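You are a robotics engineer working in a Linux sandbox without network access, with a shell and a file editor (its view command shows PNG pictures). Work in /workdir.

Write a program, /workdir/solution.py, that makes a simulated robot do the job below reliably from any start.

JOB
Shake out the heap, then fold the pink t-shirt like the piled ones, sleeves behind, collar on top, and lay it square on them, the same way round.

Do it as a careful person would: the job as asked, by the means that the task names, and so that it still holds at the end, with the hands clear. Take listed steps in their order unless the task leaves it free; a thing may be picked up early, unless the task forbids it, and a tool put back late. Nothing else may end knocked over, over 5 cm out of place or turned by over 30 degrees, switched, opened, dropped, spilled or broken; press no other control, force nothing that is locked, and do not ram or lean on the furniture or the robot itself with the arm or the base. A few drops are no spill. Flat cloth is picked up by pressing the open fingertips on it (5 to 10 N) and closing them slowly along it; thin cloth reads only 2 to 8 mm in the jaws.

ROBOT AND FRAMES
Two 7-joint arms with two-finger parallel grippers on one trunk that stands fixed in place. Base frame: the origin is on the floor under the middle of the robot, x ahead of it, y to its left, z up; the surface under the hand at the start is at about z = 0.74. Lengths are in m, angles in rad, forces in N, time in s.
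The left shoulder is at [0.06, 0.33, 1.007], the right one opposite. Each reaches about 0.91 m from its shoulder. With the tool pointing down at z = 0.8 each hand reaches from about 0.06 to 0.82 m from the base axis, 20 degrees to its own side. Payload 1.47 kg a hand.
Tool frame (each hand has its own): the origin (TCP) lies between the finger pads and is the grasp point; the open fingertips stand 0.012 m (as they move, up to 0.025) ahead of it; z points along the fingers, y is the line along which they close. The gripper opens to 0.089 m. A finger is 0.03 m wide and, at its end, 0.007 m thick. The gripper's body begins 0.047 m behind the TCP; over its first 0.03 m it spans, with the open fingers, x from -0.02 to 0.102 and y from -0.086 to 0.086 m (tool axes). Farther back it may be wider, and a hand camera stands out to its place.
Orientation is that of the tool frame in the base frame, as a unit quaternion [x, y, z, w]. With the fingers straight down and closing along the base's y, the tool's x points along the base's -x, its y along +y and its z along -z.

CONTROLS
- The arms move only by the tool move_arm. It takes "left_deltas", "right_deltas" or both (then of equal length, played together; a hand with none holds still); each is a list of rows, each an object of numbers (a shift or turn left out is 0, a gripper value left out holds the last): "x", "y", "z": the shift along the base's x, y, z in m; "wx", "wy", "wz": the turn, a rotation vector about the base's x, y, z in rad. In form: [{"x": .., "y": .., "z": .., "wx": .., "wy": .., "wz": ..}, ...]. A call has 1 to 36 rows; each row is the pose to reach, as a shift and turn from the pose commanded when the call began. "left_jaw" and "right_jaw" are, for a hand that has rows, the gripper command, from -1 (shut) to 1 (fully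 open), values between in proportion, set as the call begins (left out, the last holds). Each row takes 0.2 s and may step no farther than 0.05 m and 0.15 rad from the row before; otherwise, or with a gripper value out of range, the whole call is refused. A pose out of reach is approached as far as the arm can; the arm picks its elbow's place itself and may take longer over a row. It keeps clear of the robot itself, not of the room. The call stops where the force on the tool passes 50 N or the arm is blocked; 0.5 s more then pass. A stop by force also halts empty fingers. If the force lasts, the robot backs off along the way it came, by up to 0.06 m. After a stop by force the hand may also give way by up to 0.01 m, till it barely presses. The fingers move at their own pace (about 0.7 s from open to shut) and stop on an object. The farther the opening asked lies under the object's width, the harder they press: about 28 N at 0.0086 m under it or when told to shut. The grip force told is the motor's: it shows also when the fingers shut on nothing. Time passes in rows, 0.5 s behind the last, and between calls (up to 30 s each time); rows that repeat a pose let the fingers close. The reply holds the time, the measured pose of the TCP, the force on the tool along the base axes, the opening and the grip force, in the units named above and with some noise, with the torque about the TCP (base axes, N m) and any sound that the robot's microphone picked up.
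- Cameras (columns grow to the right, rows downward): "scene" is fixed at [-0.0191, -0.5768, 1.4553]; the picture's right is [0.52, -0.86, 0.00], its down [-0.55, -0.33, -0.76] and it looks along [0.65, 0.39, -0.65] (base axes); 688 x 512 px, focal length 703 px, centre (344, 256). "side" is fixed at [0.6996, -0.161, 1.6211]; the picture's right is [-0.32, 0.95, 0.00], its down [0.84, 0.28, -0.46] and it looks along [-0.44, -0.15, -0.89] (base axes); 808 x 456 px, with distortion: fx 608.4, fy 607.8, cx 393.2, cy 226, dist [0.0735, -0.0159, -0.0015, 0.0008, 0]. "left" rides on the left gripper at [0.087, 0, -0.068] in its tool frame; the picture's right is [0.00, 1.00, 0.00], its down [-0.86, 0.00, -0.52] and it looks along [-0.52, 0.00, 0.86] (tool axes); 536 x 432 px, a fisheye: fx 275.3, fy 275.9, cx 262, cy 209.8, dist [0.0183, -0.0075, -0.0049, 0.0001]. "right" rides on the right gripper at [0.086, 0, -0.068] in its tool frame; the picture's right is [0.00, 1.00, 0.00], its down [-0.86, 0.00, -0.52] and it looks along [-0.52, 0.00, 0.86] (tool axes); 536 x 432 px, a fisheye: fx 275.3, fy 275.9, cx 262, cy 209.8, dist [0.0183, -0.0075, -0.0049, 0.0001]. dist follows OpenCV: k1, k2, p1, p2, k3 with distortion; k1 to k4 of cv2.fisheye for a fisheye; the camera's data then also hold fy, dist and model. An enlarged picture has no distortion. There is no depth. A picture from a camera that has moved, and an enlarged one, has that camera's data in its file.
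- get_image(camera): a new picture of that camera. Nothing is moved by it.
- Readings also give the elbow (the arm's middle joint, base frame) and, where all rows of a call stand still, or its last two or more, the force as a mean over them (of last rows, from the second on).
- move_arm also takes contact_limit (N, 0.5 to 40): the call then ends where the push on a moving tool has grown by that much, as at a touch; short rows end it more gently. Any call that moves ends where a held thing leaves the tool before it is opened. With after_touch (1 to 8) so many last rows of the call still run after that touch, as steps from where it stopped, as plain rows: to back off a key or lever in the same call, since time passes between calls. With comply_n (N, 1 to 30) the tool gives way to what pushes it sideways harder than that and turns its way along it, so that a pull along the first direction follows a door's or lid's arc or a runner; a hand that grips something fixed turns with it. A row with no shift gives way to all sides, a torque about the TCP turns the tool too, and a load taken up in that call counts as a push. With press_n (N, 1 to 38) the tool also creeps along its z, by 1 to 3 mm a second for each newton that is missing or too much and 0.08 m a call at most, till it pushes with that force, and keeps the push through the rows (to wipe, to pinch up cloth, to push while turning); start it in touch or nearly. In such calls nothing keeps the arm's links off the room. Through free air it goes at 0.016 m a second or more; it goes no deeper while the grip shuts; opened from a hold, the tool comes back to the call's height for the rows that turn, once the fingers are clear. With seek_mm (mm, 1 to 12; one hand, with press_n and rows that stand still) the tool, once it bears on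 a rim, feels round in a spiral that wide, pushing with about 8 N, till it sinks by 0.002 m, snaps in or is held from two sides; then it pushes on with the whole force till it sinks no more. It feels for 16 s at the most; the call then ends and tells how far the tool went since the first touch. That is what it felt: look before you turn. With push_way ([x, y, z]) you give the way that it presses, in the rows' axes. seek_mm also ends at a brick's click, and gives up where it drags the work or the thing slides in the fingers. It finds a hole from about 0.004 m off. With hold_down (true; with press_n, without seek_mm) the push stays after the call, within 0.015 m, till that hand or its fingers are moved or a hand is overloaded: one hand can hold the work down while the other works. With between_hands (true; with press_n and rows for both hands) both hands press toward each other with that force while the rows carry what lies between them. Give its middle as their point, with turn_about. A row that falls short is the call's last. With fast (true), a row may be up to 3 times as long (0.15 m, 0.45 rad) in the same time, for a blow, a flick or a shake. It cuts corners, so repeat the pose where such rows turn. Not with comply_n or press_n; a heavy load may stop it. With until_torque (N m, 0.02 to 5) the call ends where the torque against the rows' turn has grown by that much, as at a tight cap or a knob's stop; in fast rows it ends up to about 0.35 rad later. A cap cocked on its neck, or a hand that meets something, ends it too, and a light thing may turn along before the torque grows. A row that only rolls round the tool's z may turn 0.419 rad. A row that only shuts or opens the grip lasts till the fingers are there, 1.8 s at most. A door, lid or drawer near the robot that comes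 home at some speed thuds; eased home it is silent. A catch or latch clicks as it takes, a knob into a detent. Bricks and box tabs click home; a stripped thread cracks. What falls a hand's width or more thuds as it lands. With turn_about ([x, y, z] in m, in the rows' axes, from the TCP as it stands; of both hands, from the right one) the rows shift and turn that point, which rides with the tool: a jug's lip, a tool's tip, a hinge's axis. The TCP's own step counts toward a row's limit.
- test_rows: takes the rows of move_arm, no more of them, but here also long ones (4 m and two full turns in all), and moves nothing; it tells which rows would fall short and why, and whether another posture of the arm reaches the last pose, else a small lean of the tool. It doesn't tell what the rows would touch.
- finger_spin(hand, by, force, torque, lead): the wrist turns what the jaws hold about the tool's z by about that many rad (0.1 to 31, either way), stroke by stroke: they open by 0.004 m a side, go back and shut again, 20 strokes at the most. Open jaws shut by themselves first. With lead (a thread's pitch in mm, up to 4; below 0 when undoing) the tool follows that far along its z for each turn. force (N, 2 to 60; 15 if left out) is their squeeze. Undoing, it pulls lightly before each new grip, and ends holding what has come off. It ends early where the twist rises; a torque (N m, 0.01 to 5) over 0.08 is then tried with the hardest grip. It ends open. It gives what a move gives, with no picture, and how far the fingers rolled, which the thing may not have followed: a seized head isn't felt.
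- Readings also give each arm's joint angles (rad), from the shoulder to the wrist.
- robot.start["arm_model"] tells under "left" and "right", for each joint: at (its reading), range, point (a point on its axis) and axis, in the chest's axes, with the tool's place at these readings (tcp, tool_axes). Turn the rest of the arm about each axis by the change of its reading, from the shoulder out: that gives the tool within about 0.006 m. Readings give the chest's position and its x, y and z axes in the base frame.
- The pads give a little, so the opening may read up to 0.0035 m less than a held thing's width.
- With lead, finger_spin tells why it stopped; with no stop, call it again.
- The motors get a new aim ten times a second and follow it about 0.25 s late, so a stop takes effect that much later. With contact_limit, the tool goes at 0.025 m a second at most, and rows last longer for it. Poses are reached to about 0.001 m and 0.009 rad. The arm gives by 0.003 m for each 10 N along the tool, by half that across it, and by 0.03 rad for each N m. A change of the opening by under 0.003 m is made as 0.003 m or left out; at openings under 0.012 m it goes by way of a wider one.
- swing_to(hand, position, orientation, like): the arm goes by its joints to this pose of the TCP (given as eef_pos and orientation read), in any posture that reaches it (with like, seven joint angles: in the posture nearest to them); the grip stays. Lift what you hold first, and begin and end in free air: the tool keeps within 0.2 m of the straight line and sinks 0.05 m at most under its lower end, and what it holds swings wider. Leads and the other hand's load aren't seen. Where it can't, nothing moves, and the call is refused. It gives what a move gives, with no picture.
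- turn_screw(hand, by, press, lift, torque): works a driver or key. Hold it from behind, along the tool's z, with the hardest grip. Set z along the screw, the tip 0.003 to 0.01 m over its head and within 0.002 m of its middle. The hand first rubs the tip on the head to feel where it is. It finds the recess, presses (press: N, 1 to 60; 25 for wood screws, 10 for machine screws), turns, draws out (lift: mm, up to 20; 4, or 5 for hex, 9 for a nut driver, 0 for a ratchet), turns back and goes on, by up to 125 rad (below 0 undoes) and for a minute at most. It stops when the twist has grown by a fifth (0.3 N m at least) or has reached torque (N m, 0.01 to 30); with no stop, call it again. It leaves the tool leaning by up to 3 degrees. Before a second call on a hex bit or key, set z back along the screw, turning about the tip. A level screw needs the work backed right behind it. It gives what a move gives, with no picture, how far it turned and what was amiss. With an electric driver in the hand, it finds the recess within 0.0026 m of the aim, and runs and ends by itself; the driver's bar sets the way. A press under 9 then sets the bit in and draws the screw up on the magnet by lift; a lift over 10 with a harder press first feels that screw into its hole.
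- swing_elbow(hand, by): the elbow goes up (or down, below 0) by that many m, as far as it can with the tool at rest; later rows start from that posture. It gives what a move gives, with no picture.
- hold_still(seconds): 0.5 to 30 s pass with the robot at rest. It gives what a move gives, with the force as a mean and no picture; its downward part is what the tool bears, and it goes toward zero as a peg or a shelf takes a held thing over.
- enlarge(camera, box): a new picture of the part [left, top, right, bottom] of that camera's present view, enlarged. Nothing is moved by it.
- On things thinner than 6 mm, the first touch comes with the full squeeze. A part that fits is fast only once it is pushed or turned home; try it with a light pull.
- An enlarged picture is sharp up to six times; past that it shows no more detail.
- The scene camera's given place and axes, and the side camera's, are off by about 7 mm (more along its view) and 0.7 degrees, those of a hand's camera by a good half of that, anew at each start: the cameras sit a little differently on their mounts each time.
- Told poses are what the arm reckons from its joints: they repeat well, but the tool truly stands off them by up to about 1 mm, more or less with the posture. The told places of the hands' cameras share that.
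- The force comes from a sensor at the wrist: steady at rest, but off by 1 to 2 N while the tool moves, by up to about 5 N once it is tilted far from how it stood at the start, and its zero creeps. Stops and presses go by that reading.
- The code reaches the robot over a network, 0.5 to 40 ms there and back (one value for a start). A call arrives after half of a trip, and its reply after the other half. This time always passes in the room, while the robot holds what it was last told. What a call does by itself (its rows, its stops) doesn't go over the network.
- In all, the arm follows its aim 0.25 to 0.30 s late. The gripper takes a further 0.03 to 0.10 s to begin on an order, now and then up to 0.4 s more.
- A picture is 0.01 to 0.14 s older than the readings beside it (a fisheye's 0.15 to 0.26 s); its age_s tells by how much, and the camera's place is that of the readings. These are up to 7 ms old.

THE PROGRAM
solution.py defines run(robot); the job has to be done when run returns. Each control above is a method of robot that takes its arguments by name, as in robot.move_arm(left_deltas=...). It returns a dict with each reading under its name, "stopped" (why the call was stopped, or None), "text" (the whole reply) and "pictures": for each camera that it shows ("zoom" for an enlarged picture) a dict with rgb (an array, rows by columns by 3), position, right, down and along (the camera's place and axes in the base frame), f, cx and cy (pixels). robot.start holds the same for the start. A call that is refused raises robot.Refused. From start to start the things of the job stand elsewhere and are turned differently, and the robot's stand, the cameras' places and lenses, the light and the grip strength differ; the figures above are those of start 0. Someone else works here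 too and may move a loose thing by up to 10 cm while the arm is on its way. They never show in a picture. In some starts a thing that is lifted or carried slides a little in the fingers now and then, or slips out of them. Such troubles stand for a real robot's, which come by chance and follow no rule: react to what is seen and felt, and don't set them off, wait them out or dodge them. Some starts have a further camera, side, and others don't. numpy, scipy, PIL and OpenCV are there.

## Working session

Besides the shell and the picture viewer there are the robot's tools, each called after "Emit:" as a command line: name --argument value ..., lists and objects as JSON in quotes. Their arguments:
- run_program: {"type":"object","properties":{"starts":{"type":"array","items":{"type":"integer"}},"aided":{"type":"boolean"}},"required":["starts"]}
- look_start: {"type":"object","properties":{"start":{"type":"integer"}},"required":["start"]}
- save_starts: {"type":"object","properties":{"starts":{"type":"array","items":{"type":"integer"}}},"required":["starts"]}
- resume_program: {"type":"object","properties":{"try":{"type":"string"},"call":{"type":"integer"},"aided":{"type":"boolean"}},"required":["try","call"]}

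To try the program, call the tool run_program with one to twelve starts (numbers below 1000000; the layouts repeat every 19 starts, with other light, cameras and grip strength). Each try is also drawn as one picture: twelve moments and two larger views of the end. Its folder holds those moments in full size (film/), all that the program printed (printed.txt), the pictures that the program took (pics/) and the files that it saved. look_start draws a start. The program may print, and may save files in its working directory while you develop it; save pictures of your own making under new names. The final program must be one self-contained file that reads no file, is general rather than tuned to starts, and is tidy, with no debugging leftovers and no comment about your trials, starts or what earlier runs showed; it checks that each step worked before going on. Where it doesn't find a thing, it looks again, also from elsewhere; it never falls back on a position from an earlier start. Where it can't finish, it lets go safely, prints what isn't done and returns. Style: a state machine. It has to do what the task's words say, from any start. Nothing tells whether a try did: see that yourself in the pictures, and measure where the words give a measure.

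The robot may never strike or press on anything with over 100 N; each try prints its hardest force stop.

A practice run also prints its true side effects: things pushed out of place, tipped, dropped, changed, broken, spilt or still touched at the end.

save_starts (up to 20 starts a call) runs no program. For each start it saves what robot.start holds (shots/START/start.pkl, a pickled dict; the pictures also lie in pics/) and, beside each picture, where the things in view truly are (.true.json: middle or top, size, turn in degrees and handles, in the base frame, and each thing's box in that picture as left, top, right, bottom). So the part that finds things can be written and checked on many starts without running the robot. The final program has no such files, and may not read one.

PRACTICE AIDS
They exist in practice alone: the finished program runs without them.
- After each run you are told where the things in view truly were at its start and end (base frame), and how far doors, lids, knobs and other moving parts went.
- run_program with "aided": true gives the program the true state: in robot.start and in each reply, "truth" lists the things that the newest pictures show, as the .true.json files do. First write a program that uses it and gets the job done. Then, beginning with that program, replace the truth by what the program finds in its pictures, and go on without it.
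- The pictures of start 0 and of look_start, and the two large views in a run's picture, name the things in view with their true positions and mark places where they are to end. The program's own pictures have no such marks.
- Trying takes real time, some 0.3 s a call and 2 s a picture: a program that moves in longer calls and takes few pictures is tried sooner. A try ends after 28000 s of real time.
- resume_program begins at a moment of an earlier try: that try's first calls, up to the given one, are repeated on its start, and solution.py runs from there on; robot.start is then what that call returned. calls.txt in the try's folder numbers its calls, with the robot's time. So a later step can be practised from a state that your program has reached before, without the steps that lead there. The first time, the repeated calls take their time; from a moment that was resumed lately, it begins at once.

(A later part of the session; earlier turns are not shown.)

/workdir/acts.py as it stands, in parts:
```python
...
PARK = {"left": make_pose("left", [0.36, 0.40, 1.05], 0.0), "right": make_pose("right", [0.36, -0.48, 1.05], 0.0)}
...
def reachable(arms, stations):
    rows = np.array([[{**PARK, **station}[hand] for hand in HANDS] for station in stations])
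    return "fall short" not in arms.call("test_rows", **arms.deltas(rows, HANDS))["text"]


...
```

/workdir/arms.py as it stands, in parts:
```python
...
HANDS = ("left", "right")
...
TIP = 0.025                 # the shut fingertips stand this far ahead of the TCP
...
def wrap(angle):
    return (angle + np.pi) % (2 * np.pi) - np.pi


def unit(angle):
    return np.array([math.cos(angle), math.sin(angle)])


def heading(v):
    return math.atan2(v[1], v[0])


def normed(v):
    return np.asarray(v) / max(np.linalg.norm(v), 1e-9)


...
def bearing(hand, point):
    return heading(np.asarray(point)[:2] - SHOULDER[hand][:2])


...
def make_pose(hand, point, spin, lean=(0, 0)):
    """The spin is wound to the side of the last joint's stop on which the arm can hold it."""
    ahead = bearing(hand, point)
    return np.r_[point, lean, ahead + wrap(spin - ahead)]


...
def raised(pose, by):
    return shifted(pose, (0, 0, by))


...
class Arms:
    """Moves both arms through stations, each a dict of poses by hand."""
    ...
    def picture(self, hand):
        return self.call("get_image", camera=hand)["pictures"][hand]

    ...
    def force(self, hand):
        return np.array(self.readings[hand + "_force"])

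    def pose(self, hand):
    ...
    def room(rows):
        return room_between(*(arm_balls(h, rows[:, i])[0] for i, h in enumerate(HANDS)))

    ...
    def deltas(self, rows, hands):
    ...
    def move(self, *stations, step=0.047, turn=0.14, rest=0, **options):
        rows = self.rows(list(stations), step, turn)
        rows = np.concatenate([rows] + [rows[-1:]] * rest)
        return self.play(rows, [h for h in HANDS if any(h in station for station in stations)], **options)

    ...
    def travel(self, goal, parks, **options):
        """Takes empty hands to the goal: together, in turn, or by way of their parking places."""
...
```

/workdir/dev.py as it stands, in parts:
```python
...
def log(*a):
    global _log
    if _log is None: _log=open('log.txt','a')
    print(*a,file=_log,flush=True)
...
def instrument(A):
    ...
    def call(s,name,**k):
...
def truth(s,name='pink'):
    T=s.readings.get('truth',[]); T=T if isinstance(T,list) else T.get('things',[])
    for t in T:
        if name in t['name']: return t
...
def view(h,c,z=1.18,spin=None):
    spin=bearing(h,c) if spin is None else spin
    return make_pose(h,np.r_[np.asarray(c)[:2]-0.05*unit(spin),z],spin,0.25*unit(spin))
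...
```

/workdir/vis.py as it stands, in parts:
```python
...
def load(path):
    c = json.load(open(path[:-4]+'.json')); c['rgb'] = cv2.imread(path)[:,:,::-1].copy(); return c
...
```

View /workdir/v/a.jpg

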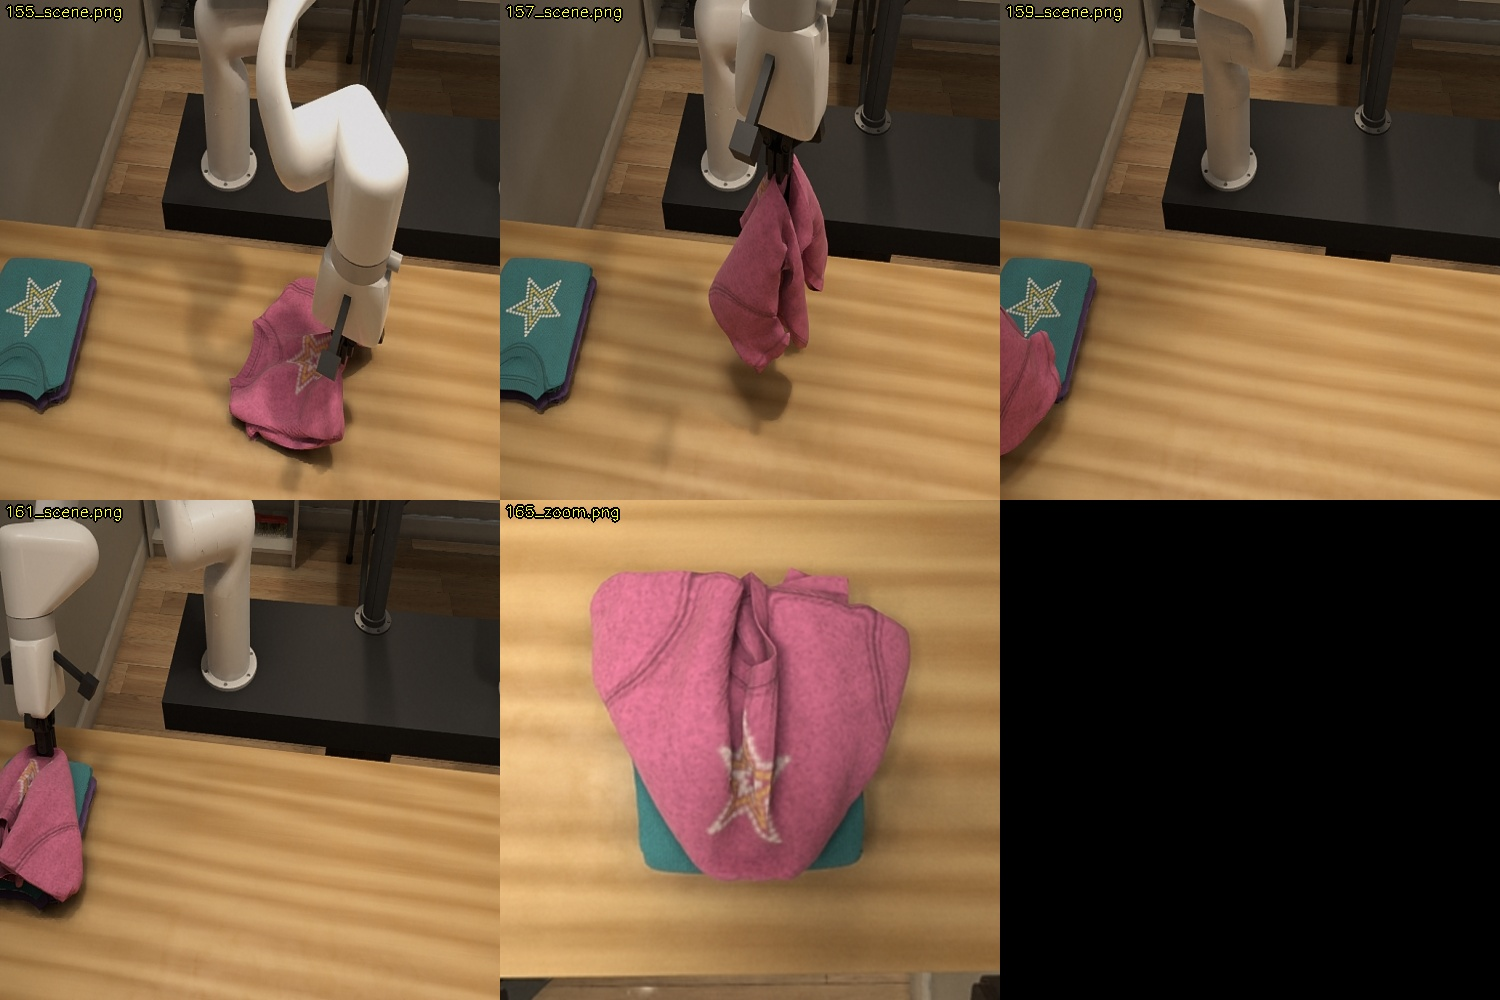

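```bash
cd /workdir
python - <<'E'
import json,glob
for n in range(19):
    th={}
    for f in glob.glob(f'shots/{n}/pics/*.true.json'):
        for t in json.load(open(f))['things']: th[t['name']]=t
    p=[(k.split()[1],v['centre'][:2],round((v['yaw']+90+180)%360-180)) for k,v in th.items() if 'folded' in k]
    print(n,th.get('pink t-shirt',{}).get('centre'),sorted(p)[::-1],[k for k in th if 'shirt' not in k])
E
cat > solution.py <<'E'
import sys
sys.path.insert(0,'/workdir')
from dev import *
instrument(Arms)
def run(robot):
    g=Arms(robot); g.travel(PARK,PARK)
    for c,th in (((0.48,-0.08),90),((0.48,-0.08),60),((0.48,-0.08),120),((0.48,-0.08),150),((0.48,-0.08),30),((0.4,-0.33),90),((0.55,-0.33),90),((0.5,0.15),90)):
        n=unit(math.radians(th)); res=[]
        for D in (0.19,0.17,0.15,0.13,0.11):
            w={h:make_pose(h,np.r_[np.array(c)+s*D/2*n,0.79],heading(s*n)) for h,s in zip(HANDS,(1,-1))}
            rows=np.array([[raised(w[h],z) for h in HANDS] for z in (0.1,0)])
            t=robot.test_rows(**g.deltas(rows,HANDS))['text']
            res.append((D,round(float(g.room(rows)[-1]),3),'ok' if 'fall short' not in t else t[t.index('('):][8:40]))
        log(c,th,res)
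    P=truth(g,'purple') ; c=np.array([0.448,-0.632])
    def push(a,b,lean):
        d=normed(b-a); sp=heading(d)
        p=lambda q,h: make_pose('right',np.r_[q,0.74+h],sp,lean*d)
        g.travel({'right':p(a,0.12)},PARK,gaps={'right':0.09}); g.move({'right':p(a,0.012)})
        for k in (0.5,1):
            g.move({'right':p(a+(b-a)*k,0.012)},step=0.012); log(g.force('right'))
        g.move({'right':p(b-0.03*d,0.012)},{'right':p(b-0.03*d,0.12)})
        g.picture('scene'); g.picture('right'); log(truth(g,'teal'),truth(g,'purple'))
    push(c+[0,0.135],c+[0,-0.05],0.3)
    push(c+[0,-0.30],c+[0,-0.11],0.0)
E
```

```text
0 [0.555, -0.416, 0.766] [('teal', [0.441, -0.633], 1), ('purple', [0.448, -0.632], 0)] []
1 [0.473, -0.442, 0.766] [('teal', [0.402, -0.798], -31), ('purple', [0.406, -0.796], -32)] []
2 [0.481, 0.069, 0.766] [('teal', [0.349, -0.228], 9), ('purple', [0.357, -0.22], 8)] []
3 [0.4, -0.232, 0.766] [('teal', [0.343, -0.56], 10), ('purple', [0.351, -0.552], 9)] []
4 [0.593, -0.067, 0.766] [('teal', [0.609, -0.306], 1)] []
5 [0.42, 0.003, 0.766] [('teal', [0.457, -0.325], -9), ('purple', [0.463, -0.333], -10)] []
6 [0.524, 0.118, 0.766] [('teal', [0.437, -0.236], -6), ('purple', [0.444, -0.241], -7)] []
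7 [0.56, 0.079, 0.766] [('teal', [0.46, -0.198], -4), ('purple', [0.466, -0.201], -5)] []
8 [0.637, -0.123, 0.766] [('teal', [0.682, -0.345], 10)] []
9 [0.512, 0.03, 0.766] [('teal', [0.559, -0.263], 13), ('purple', [0.566, -0.255], 12)] []
10 [0.584, -0.382, 0.766] [('teal', [0.447, -0.705], 1), ('purple', [0.454, -0.704], 0)] []
11 [0.573, -0.449, 0.766] [('teal', [0.559, -0.751], 23), ('purple', [0.565, -0.749], 22)] []
12 [0.554, -0.45, 0.766] [('teal', [0.483, -0.7], 30), ('purple', [0.488, -0.7], 28)] []
13 [0.485, -0.392, 0.766] [('teal', [0.459, -0.636], 5), ('purple', [0.468, -0.631], 4)] []
14 [0.512, 0.051, 0.766] [('teal', [0.473, -0.228], -20), ('purple', [0.479, -0.228], -21)] []
15 [0.542, -0.385, 0.766] [('teal', [0.548, -0.711], 21), ('purple', [0.554, -0.708], 20)] []
16 [0.537, -0.475, 0.766] [('teal', [0.5, -0.741], -8), ('purple', [0.507, -0.748], -9)] []
17 [0.543, -0.332, 0.766] [('teal', [0.499, -0.637], -11), ('purple', [0.505, -0.643], -12)] []
18 [0.608, 0.035, 0.766] [('teal', [0.612, -0.348], -21), ('purple', [0.617, -0.347], -22)] []
```

Emit:
resume_program --try "016_start38" --call 96 --aided true

```text
start 38: the program ran to its end; ended at 234 s after 55 calls; force stops 0; side effects: none; picture: runs/019_start38/film.png
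truly, at the start (base frame, m): pink t-shirt middle [0.555, -0.417, 0.766], its own corners (two of the hem, then the upper outer ends) [[0.572, -0.425, 0.741], [0.543, -0.365, 0.741], [0.525, -0.327, 0.745], [0.614, -0.496, 0.741]], the middle of its top edge [0.565, -0.302, 0.741], 23% lying open; folded teal t-shirt middle [0.441, -0.633, 0.771], turned -89.0 degrees; folded purple t-shirt middle [0.448, -0.632, 0.75], turned -90.0 degrees
truly, at the end (base frame, m): pink t-shirt middle [0.473, -0.079, 0.748], its own corners (two of the hem, then the upper outer ends) [[0.605, 0.116, 0.742], [0.468, 0.148, 0.741], [0.411, -0.175, 0.741], [0.475, -0.173, 0.741]], the middle of its top edge [0.417, -0.267, 0.742], 62% lying open; folded teal t-shirt middle [0.433, -0.661, 0.771], turned -89.0 degrees; folded purple t-shirt middle [0.449, -0.618, 0.75], turned -89.0 degrees
```

```bash
cd /workdir; cat runs/019*/log.txt | cut -c1-420
```

```text
[1 t=208.2 r2] l[0.36 0.4  1.05] [0. 0. 0.] F0.2 g0.0889 e0.17 | r[ 0.361 -0.48   1.05 ] [-0. -0. -0.] F0.1 g0.0252 e0.05 
(0.48, -0.08) 90 [(0.19, 0.06, 'ok'), (0.17, 0.04, 'ok'), (0.15, 0.02, 'ok'), (0.13, -0.0, 'ok'), (0.11, -0.02, 'ok')]
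(0.48, -0.08) 60 [(0.19, 0.06, 'ok'), (0.17, 0.04, 'ok'), (0.15, 0.02, 'ok'), (0.13, -0.0, 'ok'), (0.11, -0.02, 'ok')]
(0.48, -0.08) 120 [(0.19, 0.06, 'ok'), (0.17, 0.04, 'ok'), (0.15, 0.02, 'ok'), (0.13, -0.0, 'ok'), (0.11, -0.02, 'ok')]
(0.48, -0.08) 150 [(0.19, 0.029, 'ok'), (0.17, 0.012, 'ok'), (0.15, -0.004, 'ok'), (0.13, -0.02, 'ok'), (0.11, -0.034, 'ok')]
(0.48, -0.08) 30 [(0.19, 0.047, 'ok'), (0.17, 0.03, 'ok'), (0.15, 0.014, 'ok'), (0.13, -0.002, 'ok'), (0.11, -0.02, 'ok')]
(0.4, -0.33) 90 [(0.19, 0.059, 'ok'), (0.17, 0.04, 'ok'), (0.15, 0.02, 'ok'), (0.13, -0.0, 'ok'), (0.11, -0.02, 'ok')]
(0.55, -0.33) 90 [(0.19, 0.06, 'the arm is stretched; short by 0'), (0.17, 0.04, 'the arm is stretched; short by 0'), (0.15, 0.02, 'the arm is stretched; short by 0'), (0.13, -0.0, 'the arm is stretched; short by 0'), (0.11, -0.02, 'the arm is stretched; short by 0')]
(0.5, 0.15) 90 [(0.19, 0.06, 'ok'), (0.17, 0.04, 'ok'), (0.15, 0.02, 'ok'), (0.13, 0.0, 'ok'), (0.11, -0.02, 'ok')]
[2 t=213.5 r2] r[ 0.448 -0.498  0.86 ] [-0.  -0.3 -1.6] F-0.2 g0.0889 e0.00 
[3 t=214.6 r1] r[ 0.448 -0.496  0.752] [-0.  -0.3 -1.6] F0.5 g0.0889 e0.01 
[4 t=216.8 r3] r[ 0.448 -0.589  0.753] [ 0.  -0.3 -1.6] F2.1 g0.0889 e0.01 
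[-0.4  1.7  2.1]
[5 t=218.9 r3] r[ 0.448 -0.682  0.753] [ 0.  -0.3 -1.6] F5.6 g0.0892 e0.00 
[-1.1  3.3  5.6]
[6 t=220.2 r1] r[ 0.448 -0.652  0.858] [ 0.  -0.3 -1.6] F0.0 g0.0889 e0.00 
[7 pic] {'own_corners': [[0.605, 0.116, 0.742], [0.468, 0.148, 0.741], [0.411, -0.175, 0.741], [0.475, -0.173, 0.741]], 'neck': [0.417, -0.267, 0.742], 'lies_open': 0.62, 'top_z': 0.769}
[8 pic] {'own_corners': [[0.605, 0.116, 0.742], [0.468, 0.148, 0.741], [0.411, -0.175, 0.741], [0.475, -0.173, 0.741]], 'neck': [0.417, -0.267, 0.742], 'lies_open': 0.62, 'top_z': 0.769}
{'name': 'folded teal t-shirt', 'centre': [0.437, -0.782, 0.769], 'size': [0.189, 0.229, 0.021], 'yaw': -93.0, 'tilt': 12, 'foot_top_z': [0.739, 0.799]} {'name': 'folded purple t-shirt', 'centre': [0.449, -0.686, 0.75], 'size': [0.189, 0.229, 0.021], 'yaw': -92.0, 'tilt': 0, 'foot_top_z': [0.738, 0.762]}
[9 t=226.3 r4] r[ 0.447 -0.931  0.861] [ 0.  -0.   1.6] F0.1 g0.0889 e0.02 
[10 t=227.8 r1] r[ 0.449 -0.933  0.751] [0.  0.  1.6] F0.4 g0.0889 e0.01 
[11 t=230.1 r3] r[ 0.447 -0.837  0.753] [-0.  -0.   1.6] F1.9 g0.0889 e0.03 
[-0.1 -1.3  1.9]
[12 t=232.3 r3] r[ 0.448 -0.743  0.755] [0.  0.  1.6] F4.8 g0.0892 e0.04 
[-0.2 -2.1  4.8]
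[13 t=233.4 r2] r[ 0.448 -0.77   0.856] [0.  0.  1.6] F-0.4 g0.0889 e0.03 
[14 pic] {'own_corners': [[0.605, 0.116, 0.742], [0.468, 0.148, 0.741], [0.411, -0.175, 0.741], [0.475, -0.173, 0.741]], 'neck': [0.417, -0.267, 0.742], 'lies_open': 0.62, 'top_z': 0.769}
[15 pic] {'own_corners': [[0.605, 0.116, 0.742], [0.468, 0.148, 0.741], [0.411, -0.175, 0.741], [0.475, -0.173, 0.741]], 'neck': [0.417, -0.267, 0.742], 'lies_open': 0.62, 'top_z': 0.769}
{'name': 'folded teal t-shirt', 'centre': [0.433, -0.661, 0.771], 'size': [0.189, 0.229, 0.021], 'yaw': -89.0, 'tilt': 0, 'foot_top_z': [0.761, 0.781]} {'name': 'folded purple t-shirt', 'centre': [0.449, -0.618, 0.75], 'size': [0.189, 0.229, 0.021], 'yaw': -89.0, 'tilt': 0, 'foot_top_z': [0.738, 0.762]}
```

```bash
cd /workdir
cat > solution.py <<'E'
import sys,json
sys.path.insert(0,'/workdir')
from dev import *
instrument(Arms)
def run(robot):
    g=Arms(robot); log([(h,g.pose(h),wrap(g.pose(h)[5]-bearing(h,g.pose(h))),g.readings[h+'_joint angles'][6]) for h in HANDS])
    S={'left':make_pose('left',[0.38,0.15,1.2],0.,(0.25,0)),'right':make_pose('right',[0.38,-0.52,1.2],0.,(0.25,0))}
    g.travel(S,PARK,rest=2)
    T={}
    for h in HANDS:
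        g.picture(h); T.update({t['name']:t for t in g.readings['truth']} if isinstance(g.readings['truth'],list) else {t['name']:t for t in g.readings['truth']['things']})
    json.dump(T,open('truth.json','w'))
    for k in ('pink t-shirt','folded teal t-shirt'):
        c=np.array(T[k]['centre'])
        g.travel({'right':view('right',c,1.1),'left':PARK['left']},PARK,rest=2)
        g.call('enlarge',camera='right',box=[122,0,402,280])
E
```

```text
(no output)
```

Emit:
run_program --starts '[0,1,2,3,4,5,6,7,8,9,10,11]' --aided true

```text
start 0: the program crashed; ended at 9 s after 5 calls; force stops 0; side effects: none; picture: runs/020_start0/film.png
truly, at the start (base frame, m): pink t-shirt middle [0.555, -0.416, 0.766], its own corners (two of the hem, then the upper outer ends) [[0.572, -0.425, 0.741], [0.543, -0.364, 0.741], [0.525, -0.326, 0.745], [0.614, -0.496, 0.741]], the middle of its top edge [0.565, -0.302, 0.741], 23% lying open; folded teal t-shirt middle [0.441, -0.633, 0.771], turned -89.0 degrees; folded purple t-shirt middle [0.448, -0.632, 0.75], turned -90.0 degrees
truly, at the end (base frame, m): pink t-shirt middle [0.555, -0.416, 0.766], its own corners (two of the hem, then the upper outer ends) [[0.572, -0.425, 0.741], [0.543, -0.364, 0.741], [0.525, -0.326, 0.745], [0.614, -0.496, 0.741]], the middle of its top edge [0.565, -0.302, 0.741], 23% lying open; folded teal t-shirt middle [0.441, -0.633, 0.771], turned -89.0 degrees; folded purple t-shirt middle [0.448, -0.632, 0.75], turned -90.0 degrees
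Traceback (most recent call last):
  File "solution.py", line 14, in run
    c=np.array(T[k]['centre'])
               ~^^^
KeyError: 'folded teal t-shirt'

start 1: the program crashed; ended at 9 s after 5 calls; force stops 0; side effects: none; picture: runs/020_start1/film.png
truly, at the start (base frame, m): pink t-shirt middle [0.473, -0.442, 0.766], its own corners (two of the hem, then the upper outer ends) [[0.491, -0.448, 0.741], [0.454, -0.392, 0.741], [0.431, -0.357, 0.745], [0.542, -0.512, 0.741]], the middle of its top edge [0.467, -0.327, 0.741], 24% lying open; folded teal t-shirt middle [0.402, -0.798, 0.771], turned -121.0 degrees; folded purple t-shirt middle [0.406, -0.796, 0.75], turned -122.0 degrees
truly, at the end (base frame, m): pink t-shirt middle [0.473, -0.442, 0.766], its own corners (two of the hem, then the upper outer ends) [[0.491, -0.448, 0.741], [0.454, -0.392, 0.741], [0.431, -0.357, 0.745], [0.542, -0.512, 0.741]], the middle of its top edge [0.467, -0.327, 0.741], 24% lying open
Traceback (most recent call last):
  File "solution.py", line 14, in run
    c=np.array(T[k]['centre'])
               ~^^^
KeyError: 'folded teal t-shirt'

start 2: the program crashed; ended at 9 s after 5 calls; force stops 0; side effects: none; picture: runs/020_start2/film.png
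truly, at the start (base frame, m): pink t-shirt middle [0.481, 0.069, 0.766], its own corners (two of the hem, then the upper outer ends) [[0.5, 0.065, 0.741], [0.459, 0.117, 0.741], [0.432, 0.15, 0.745], [0.556, 0.005, 0.741]], the middle of its top edge [0.466, 0.183, 0.741], 24% lying open; folded teal t-shirt middle [0.349, -0.228, 0.771], turned -81.0 degrees; folded purple t-shirt middle [0.357, -0.22, 0.75], turned -82.0 degrees
truly, at the end (base frame, m): pink t-shirt middle [0.481, 0.069, 0.766], its own corners (two of the hem, then the upper outer ends) [[0.5, 0.065, 0.741], [0.459, 0.117, 0.741], [0.432, 0.15, 0.745], [0.556, 0.005, 0.741]], the middle of its top edge [0.466, 0.183, 0.741], 24% lying open; folded teal t-shirt middle [0.349, -0.228, 0.771], turned -81.0 degrees
Traceback (most recent call last):
  File "solution.py", line 14, in run
    c=np.array(T[k]['centre'])
               ~^^^
KeyError: 'folded teal t-shirt'

start 3: the program crashed; ended at 9 s after 5 calls; force stops 0; side effects: none; picture: runs/020_start3/film.png
truly, at the start (base frame, m): pink t-shirt middle [0.4, -0.232, 0.766], its own corners (two of the hem, then the upper outer ends) [[0.417, -0.239, 0.741], [0.385, -0.181, 0.741], [0.364, -0.144, 0.745], [0.464, -0.308, 0.741]], the middle of its top edge [0.403, -0.117, 0.741], 24% lying open; folded teal t-shirt middle [0.343, -0.56, 0.771], turned -80.0 degrees; folded purple t-shirt middle [0.351, -0.552, 0.75], turned -81.0 degrees
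truly, at the end (base frame, m): pink t-shirt middle [0.4, -0.232, 0.766], its own corners (two of the hem, then the upper outer ends) [[0.417, -0.239, 0.741], [0.385, -0.181, 0.741], [0.364, -0.144, 0.745], [0.464, -0.308, 0.741]], the middle of its top edge [0.403, -0.117, 0.741], 24% lying open
Traceback (most recent call last):
  File "solution.py", line 14, in run
    c=np.array(T[k]['centre'])
               ~^^^
KeyError: 'folded teal t-shirt'

start 4: the program crashed; ended at 9 s after 5 calls; force stops 0; side effects: none; picture: runs/020_start4/film.png
truly, at the start (base frame, m): pink t-shirt middle [0.593, -0.067, 0.766], its own corners (two of the hem, then the upper outer ends) [[0.607, -0.08, 0.741], [0.598, -0.013, 0.741], [0.592, 0.028, 0.745], [0.625, -0.16, 0.741]], the middle of its top edge [0.638, 0.039, 0.741], 24% lying open; folded teal t-shirt middle [0.609, -0.306, 0.771], turned -89.0 degrees
truly, at the end (base frame, m): pink t-shirt middle [0.593, -0.067, 0.766], its own corners (two of the hem, then the upper outer ends) [[0.607, -0.08, 0.741], [0.598, -0.013, 0.741], [0.592, 0.028, 0.745], [0.625, -0.16, 0.741]], the middle of its top edge [0.638, 0.039, 0.741], 24% lying open; folded teal t-shirt middle [0.609, -0.306, 0.771], turned -89.0 degrees; folded purple t-shirt middle [0.617, -0.305, 0.75], turned -90.0 degrees
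Traceback (most recent call last):
  File "solution.py", line 14, in run
    c=np.array(T[k]['centre'])
               ~^^^
KeyError: 'folded teal t-shirt'

start 5: the program crashed; ended at 9 s after 5 calls; force stops 0; side effects: none; picture: runs/020_start5/film.png
truly, at the start (base frame, m): pink t-shirt middle [0.42, 0.003, 0.766], its own corners (two of the hem, then the upper outer ends) [[0.434, -0.011, 0.741], [0.426, 0.056, 0.741], [0.42, 0.097, 0.745], [0.451, -0.091, 0.741]], the middle of its top edge [0.466, 0.108, 0.741], 24% lying open; folded teal t-shirt middle [0.457, -0.325, 0.771], turned -99.0 degrees; folded purple t-shirt middle [0.463, -0.333, 0.75], turned -100.0 degrees
truly, at the end (base frame, m): pink t-shirt middle [0.42, 0.003, 0.766], its own corners (two of the hem, then the upper outer ends) [[0.434, -0.011, 0.741], [0.426, 0.056, 0.741], [0.42, 0.097, 0.745], [0.451, -0.091, 0.741]], the middle of its top edge [0.466, 0.108, 0.741], 24% lying open
Traceback (most recent call last):
  File "solution.py", line 14, in run
    c=np.array(T[k]['centre'])
               ~^^^
KeyError: 'folded teal t-shirt'

start 6: the program crashed; ended at 6 s after 1 calls; force stops 1, the hardest at 59 N; side effects: none; picture: runs/020_start6/film.png
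truly, at the start (base frame, m): pink t-shirt middle [0.524, 0.118, 0.766], its own corners (two of the hem, then the upper outer ends) [[0.543, 0.12, 0.741], [0.488, 0.158, 0.741], [0.454, 0.182, 0.745], [0.615, 0.079, 0.741]], the middle of its top edge [0.476, 0.223, 0.741], 24% lying open; folded teal t-shirt middle [0.437, -0.236, 0.771], turned -96.0 degrees; folded purple t-shirt middle [0.444, -0.241, 0.75], turned -97.0 degrees
truly, at the end (base frame, m): pink t-shirt middle [0.524, 0.118, 0.766], its own corners (two of the hem, then the upper outer ends) [[0.543, 0.12, 0.741], [0.488, 0.158, 0.741], [0.454, 0.182, 0.745], [0.615, 0.079, 0.741]], the middle of its top edge [0.476, 0.223, 0.741], 24% lying open
Traceback (most recent call last):
  File "solution.py", line 8, in run
    g.travel(S,PARK,rest=2)
    ~~~~~~~~^^^^^^^^^^^^^^^
  File "/workdir/arms.py", line 283, in travel
    return self.move(*way, **options)
           ~~~~~~~~~^^^^^^^^^^^^^^^^^
  File "/workdir/arms.py", line 267, in move
    return self.play(rows, [h for h in HANDS if any(h in station for station in stations)], **options)
           ~~~~~~~~~^^^^^^^^^^^^^^^^^^^^^^^^^^^^^^^^^^^^^^^^^^^^^^^^^^^^^^^^^^^^^^^^^^^^^^^^^^^^^^^^^^
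  File "/workdir/arms.py", line 257, in play
    raise Trouble(stopped)
arms.Trouble: stopped in row 25 (right hand): the force on the tool passed its limit at 59 N (the readings are from after the stop); the commanded pose is now the measured one

start 7: the program crashed; ended at 10 s after 5 calls; force stops 0; side effects: none; picture: runs/020_start7/film.png
truly, at the start (base frame, m): pink t-shirt middle [0.56, 0.079, 0.766], its own corners (two of the hem, then the upper outer ends) [[0.576, 0.069, 0.741], [0.553, 0.132, 0.741], [0.538, 0.171, 0.745], [0.612, -0.005, 0.741]], the middle of its top edge [0.58, 0.192, 0.741], 24% lying open; folded teal t-shirt middle [0.46, -0.198, 0.771], turned -94.0 degrees; folded purple t-shirt middle [0.466, -0.201, 0.75], turned -95.0 degrees
truly, at the end (base frame, m): pink t-shirt middle [0.56, 0.079, 0.766], its own corners (two of the hem, then the upper outer ends) [[0.576, 0.069, 0.741], [0.553, 0.132, 0.741], [0.538, 0.171, 0.745], [0.612, -0.005, 0.741]], the middle of its top edge [0.58, 0.192, 0.741], 24% lying open; folded teal t-shirt middle [0.46, -0.198, 0.771], turned -94.0 degrees; folded purple t-shirt middle [0.466, -0.201, 0.75], turned -95.0 degrees
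Traceback (most recent call last):
  File "solution.py", line 14, in run
    c=np.array(T[k]['centre'])
               ~^^^
KeyError: 'folded teal t-shirt'

start 8: the program crashed; ended at 9 s after 5 calls; force stops 0; side effects: none; picture: runs/020_start8/film.png
truly, at the start (base frame, m): pink t-shirt middle [0.637, -0.123, 0.766], its own corners (two of the hem, then the upper outer ends) [[0.654, -0.132, 0.741], [0.628, -0.07, 0.741], [0.611, -0.031, 0.745], [0.693, -0.204, 0.741]], the middle of its top edge [0.652, -0.009, 0.741], 24% lying open; folded teal t-shirt middle [0.682, -0.345, 0.771], turned -80.0 degrees
truly, at the end (base frame, m): pink t-shirt middle [0.637, -0.123, 0.766], its own corners (two of the hem, then the upper outer ends) [[0.654, -0.132, 0.741], [0.628, -0.07, 0.741], [0.611, -0.031, 0.745], [0.693, -0.204, 0.741]], the middle of its top edge [0.652, -0.009, 0.741], 24% lying open; folded teal t-shirt middle [0.682, -0.345, 0.771], turned -80.0 degrees; folded purple t-shirt middle [0.69, -0.337, 0.75], turned -81.0 degrees
Traceback (most recent call last):
  File "solution.py", line 14, in run
    c=np.array(T[k]['centre'])
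               ~^^^
KeyError: 'folded teal t-shirt'

start 9: the program crashed; ended at 11 s after 5 calls; force stops 0; side effects: none; picture: runs/020_start9/film.png
truly, at the start (base frame, m): pink t-shirt middle [0.512, 0.03, 0.766], its own corners (two of the hem, then the upper outer ends) [[0.527, 0.019, 0.741], [0.51, 0.083, 0.741], [0.498, 0.124, 0.745], [0.556, -0.059, 0.741]], the middle of its top edge [0.542, 0.141, 0.741], 24% lying open; folded teal t-shirt middle [0.559, -0.263, 0.771], turned -77.0 degrees; folded purple t-shirt middle [0.566, -0.255, 0.75], turned -78.0 degrees
truly, at the end (base frame, m): pink t-shirt middle [0.512, 0.03, 0.766], its own corners (two of the hem, then the upper outer ends) [[0.527, 0.019, 0.741], [0.51, 0.083, 0.741], [0.498, 0.124, 0.745], [0.556, -0.059, 0.741]], the middle of its top edge [0.542, 0.141, 0.741], 24% lying open; folded teal t-shirt middle [0.559, -0.263, 0.771], turned -77.0 degrees
Traceback (most recent call last):
  File "solution.py", line 14, in run
    c=np.array(T[k]['centre'])
               ~^^^
KeyError: 'folded teal t-shirt'

start 10: the program crashed; ended at 8 s after 5 calls; force stops 0; side effects: none; picture: runs/020_start10/film.png
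truly, at the start (base frame, m): pink t-shirt middle [0.584, -0.382, 0.766], its own corners (two of the hem, then the upper outer ends) [[0.602, -0.385, 0.741], [0.557, -0.336, 0.741], [0.528, -0.305, 0.745], [0.663, -0.44, 0.741]], the middle of its top edge [0.559, -0.27, 0.741], 24% lying open; folded teal t-shirt middle [0.447, -0.705, 0.771], turned -89.0 degrees; folded purple t-shirt middle [0.454, -0.704, 0.75], turned -90.0 degrees
truly, at the end (base frame, m): pink t-shirt middle [0.584, -0.382, 0.766], its own corners (two of the hem, then the upper outer ends) [[0.602, -0.385, 0.741], [0.557, -0.336, 0.741], [0.528, -0.305, 0.745], [0.663, -0.44, 0.741]], the middle of its top edge [0.559, -0.27, 0.741], 24% lying open
Traceback (most recent call last):
  File "solution.py", line 14, in run
    c=np.array(T[k]['centre'])
               ~^^^
KeyError: 'folded teal t-shirt'

start 11: the program crashed; ended at 8 s after 5 calls; force stops 0; side effects: none; picture: runs/020_start11/film.png
truly, at the start (base frame, m): pink t-shirt middle [0.573, -0.449, 0.766], its own corners (two of the hem, then the upper outer ends) [[0.589, -0.458, 0.741], [0.565, -0.396, 0.741], [0.55, -0.357, 0.745], [0.625, -0.532, 0.741]], the middle of its top edge [0.592, -0.335, 0.741], 24% lying open; folded teal t-shirt middle [0.559, -0.751, 0.771], turned -67.0 degrees; folded purple t-shirt middle [0.565, -0.749, 0.75], turned -68.0 degrees
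truly, at the end (base frame, m): pink t-shirt middle [0.573, -0.449, 0.766], its own corners (two of the hem, then the upper outer ends) [[0.589, -0.458, 0.741], [0.565, -0.396, 0.741], [0.55, -0.357, 0.745], [0.625, -0.532, 0.741]], the middle of its top edge [0.592, -0.335, 0.741], 24% lying open
Traceback (most recent call last):
  File "solution.py", line 14, in run
    c=np.array(T[k]['centre'])
               ~^^^
KeyError: 'folded teal t-shirt'
```

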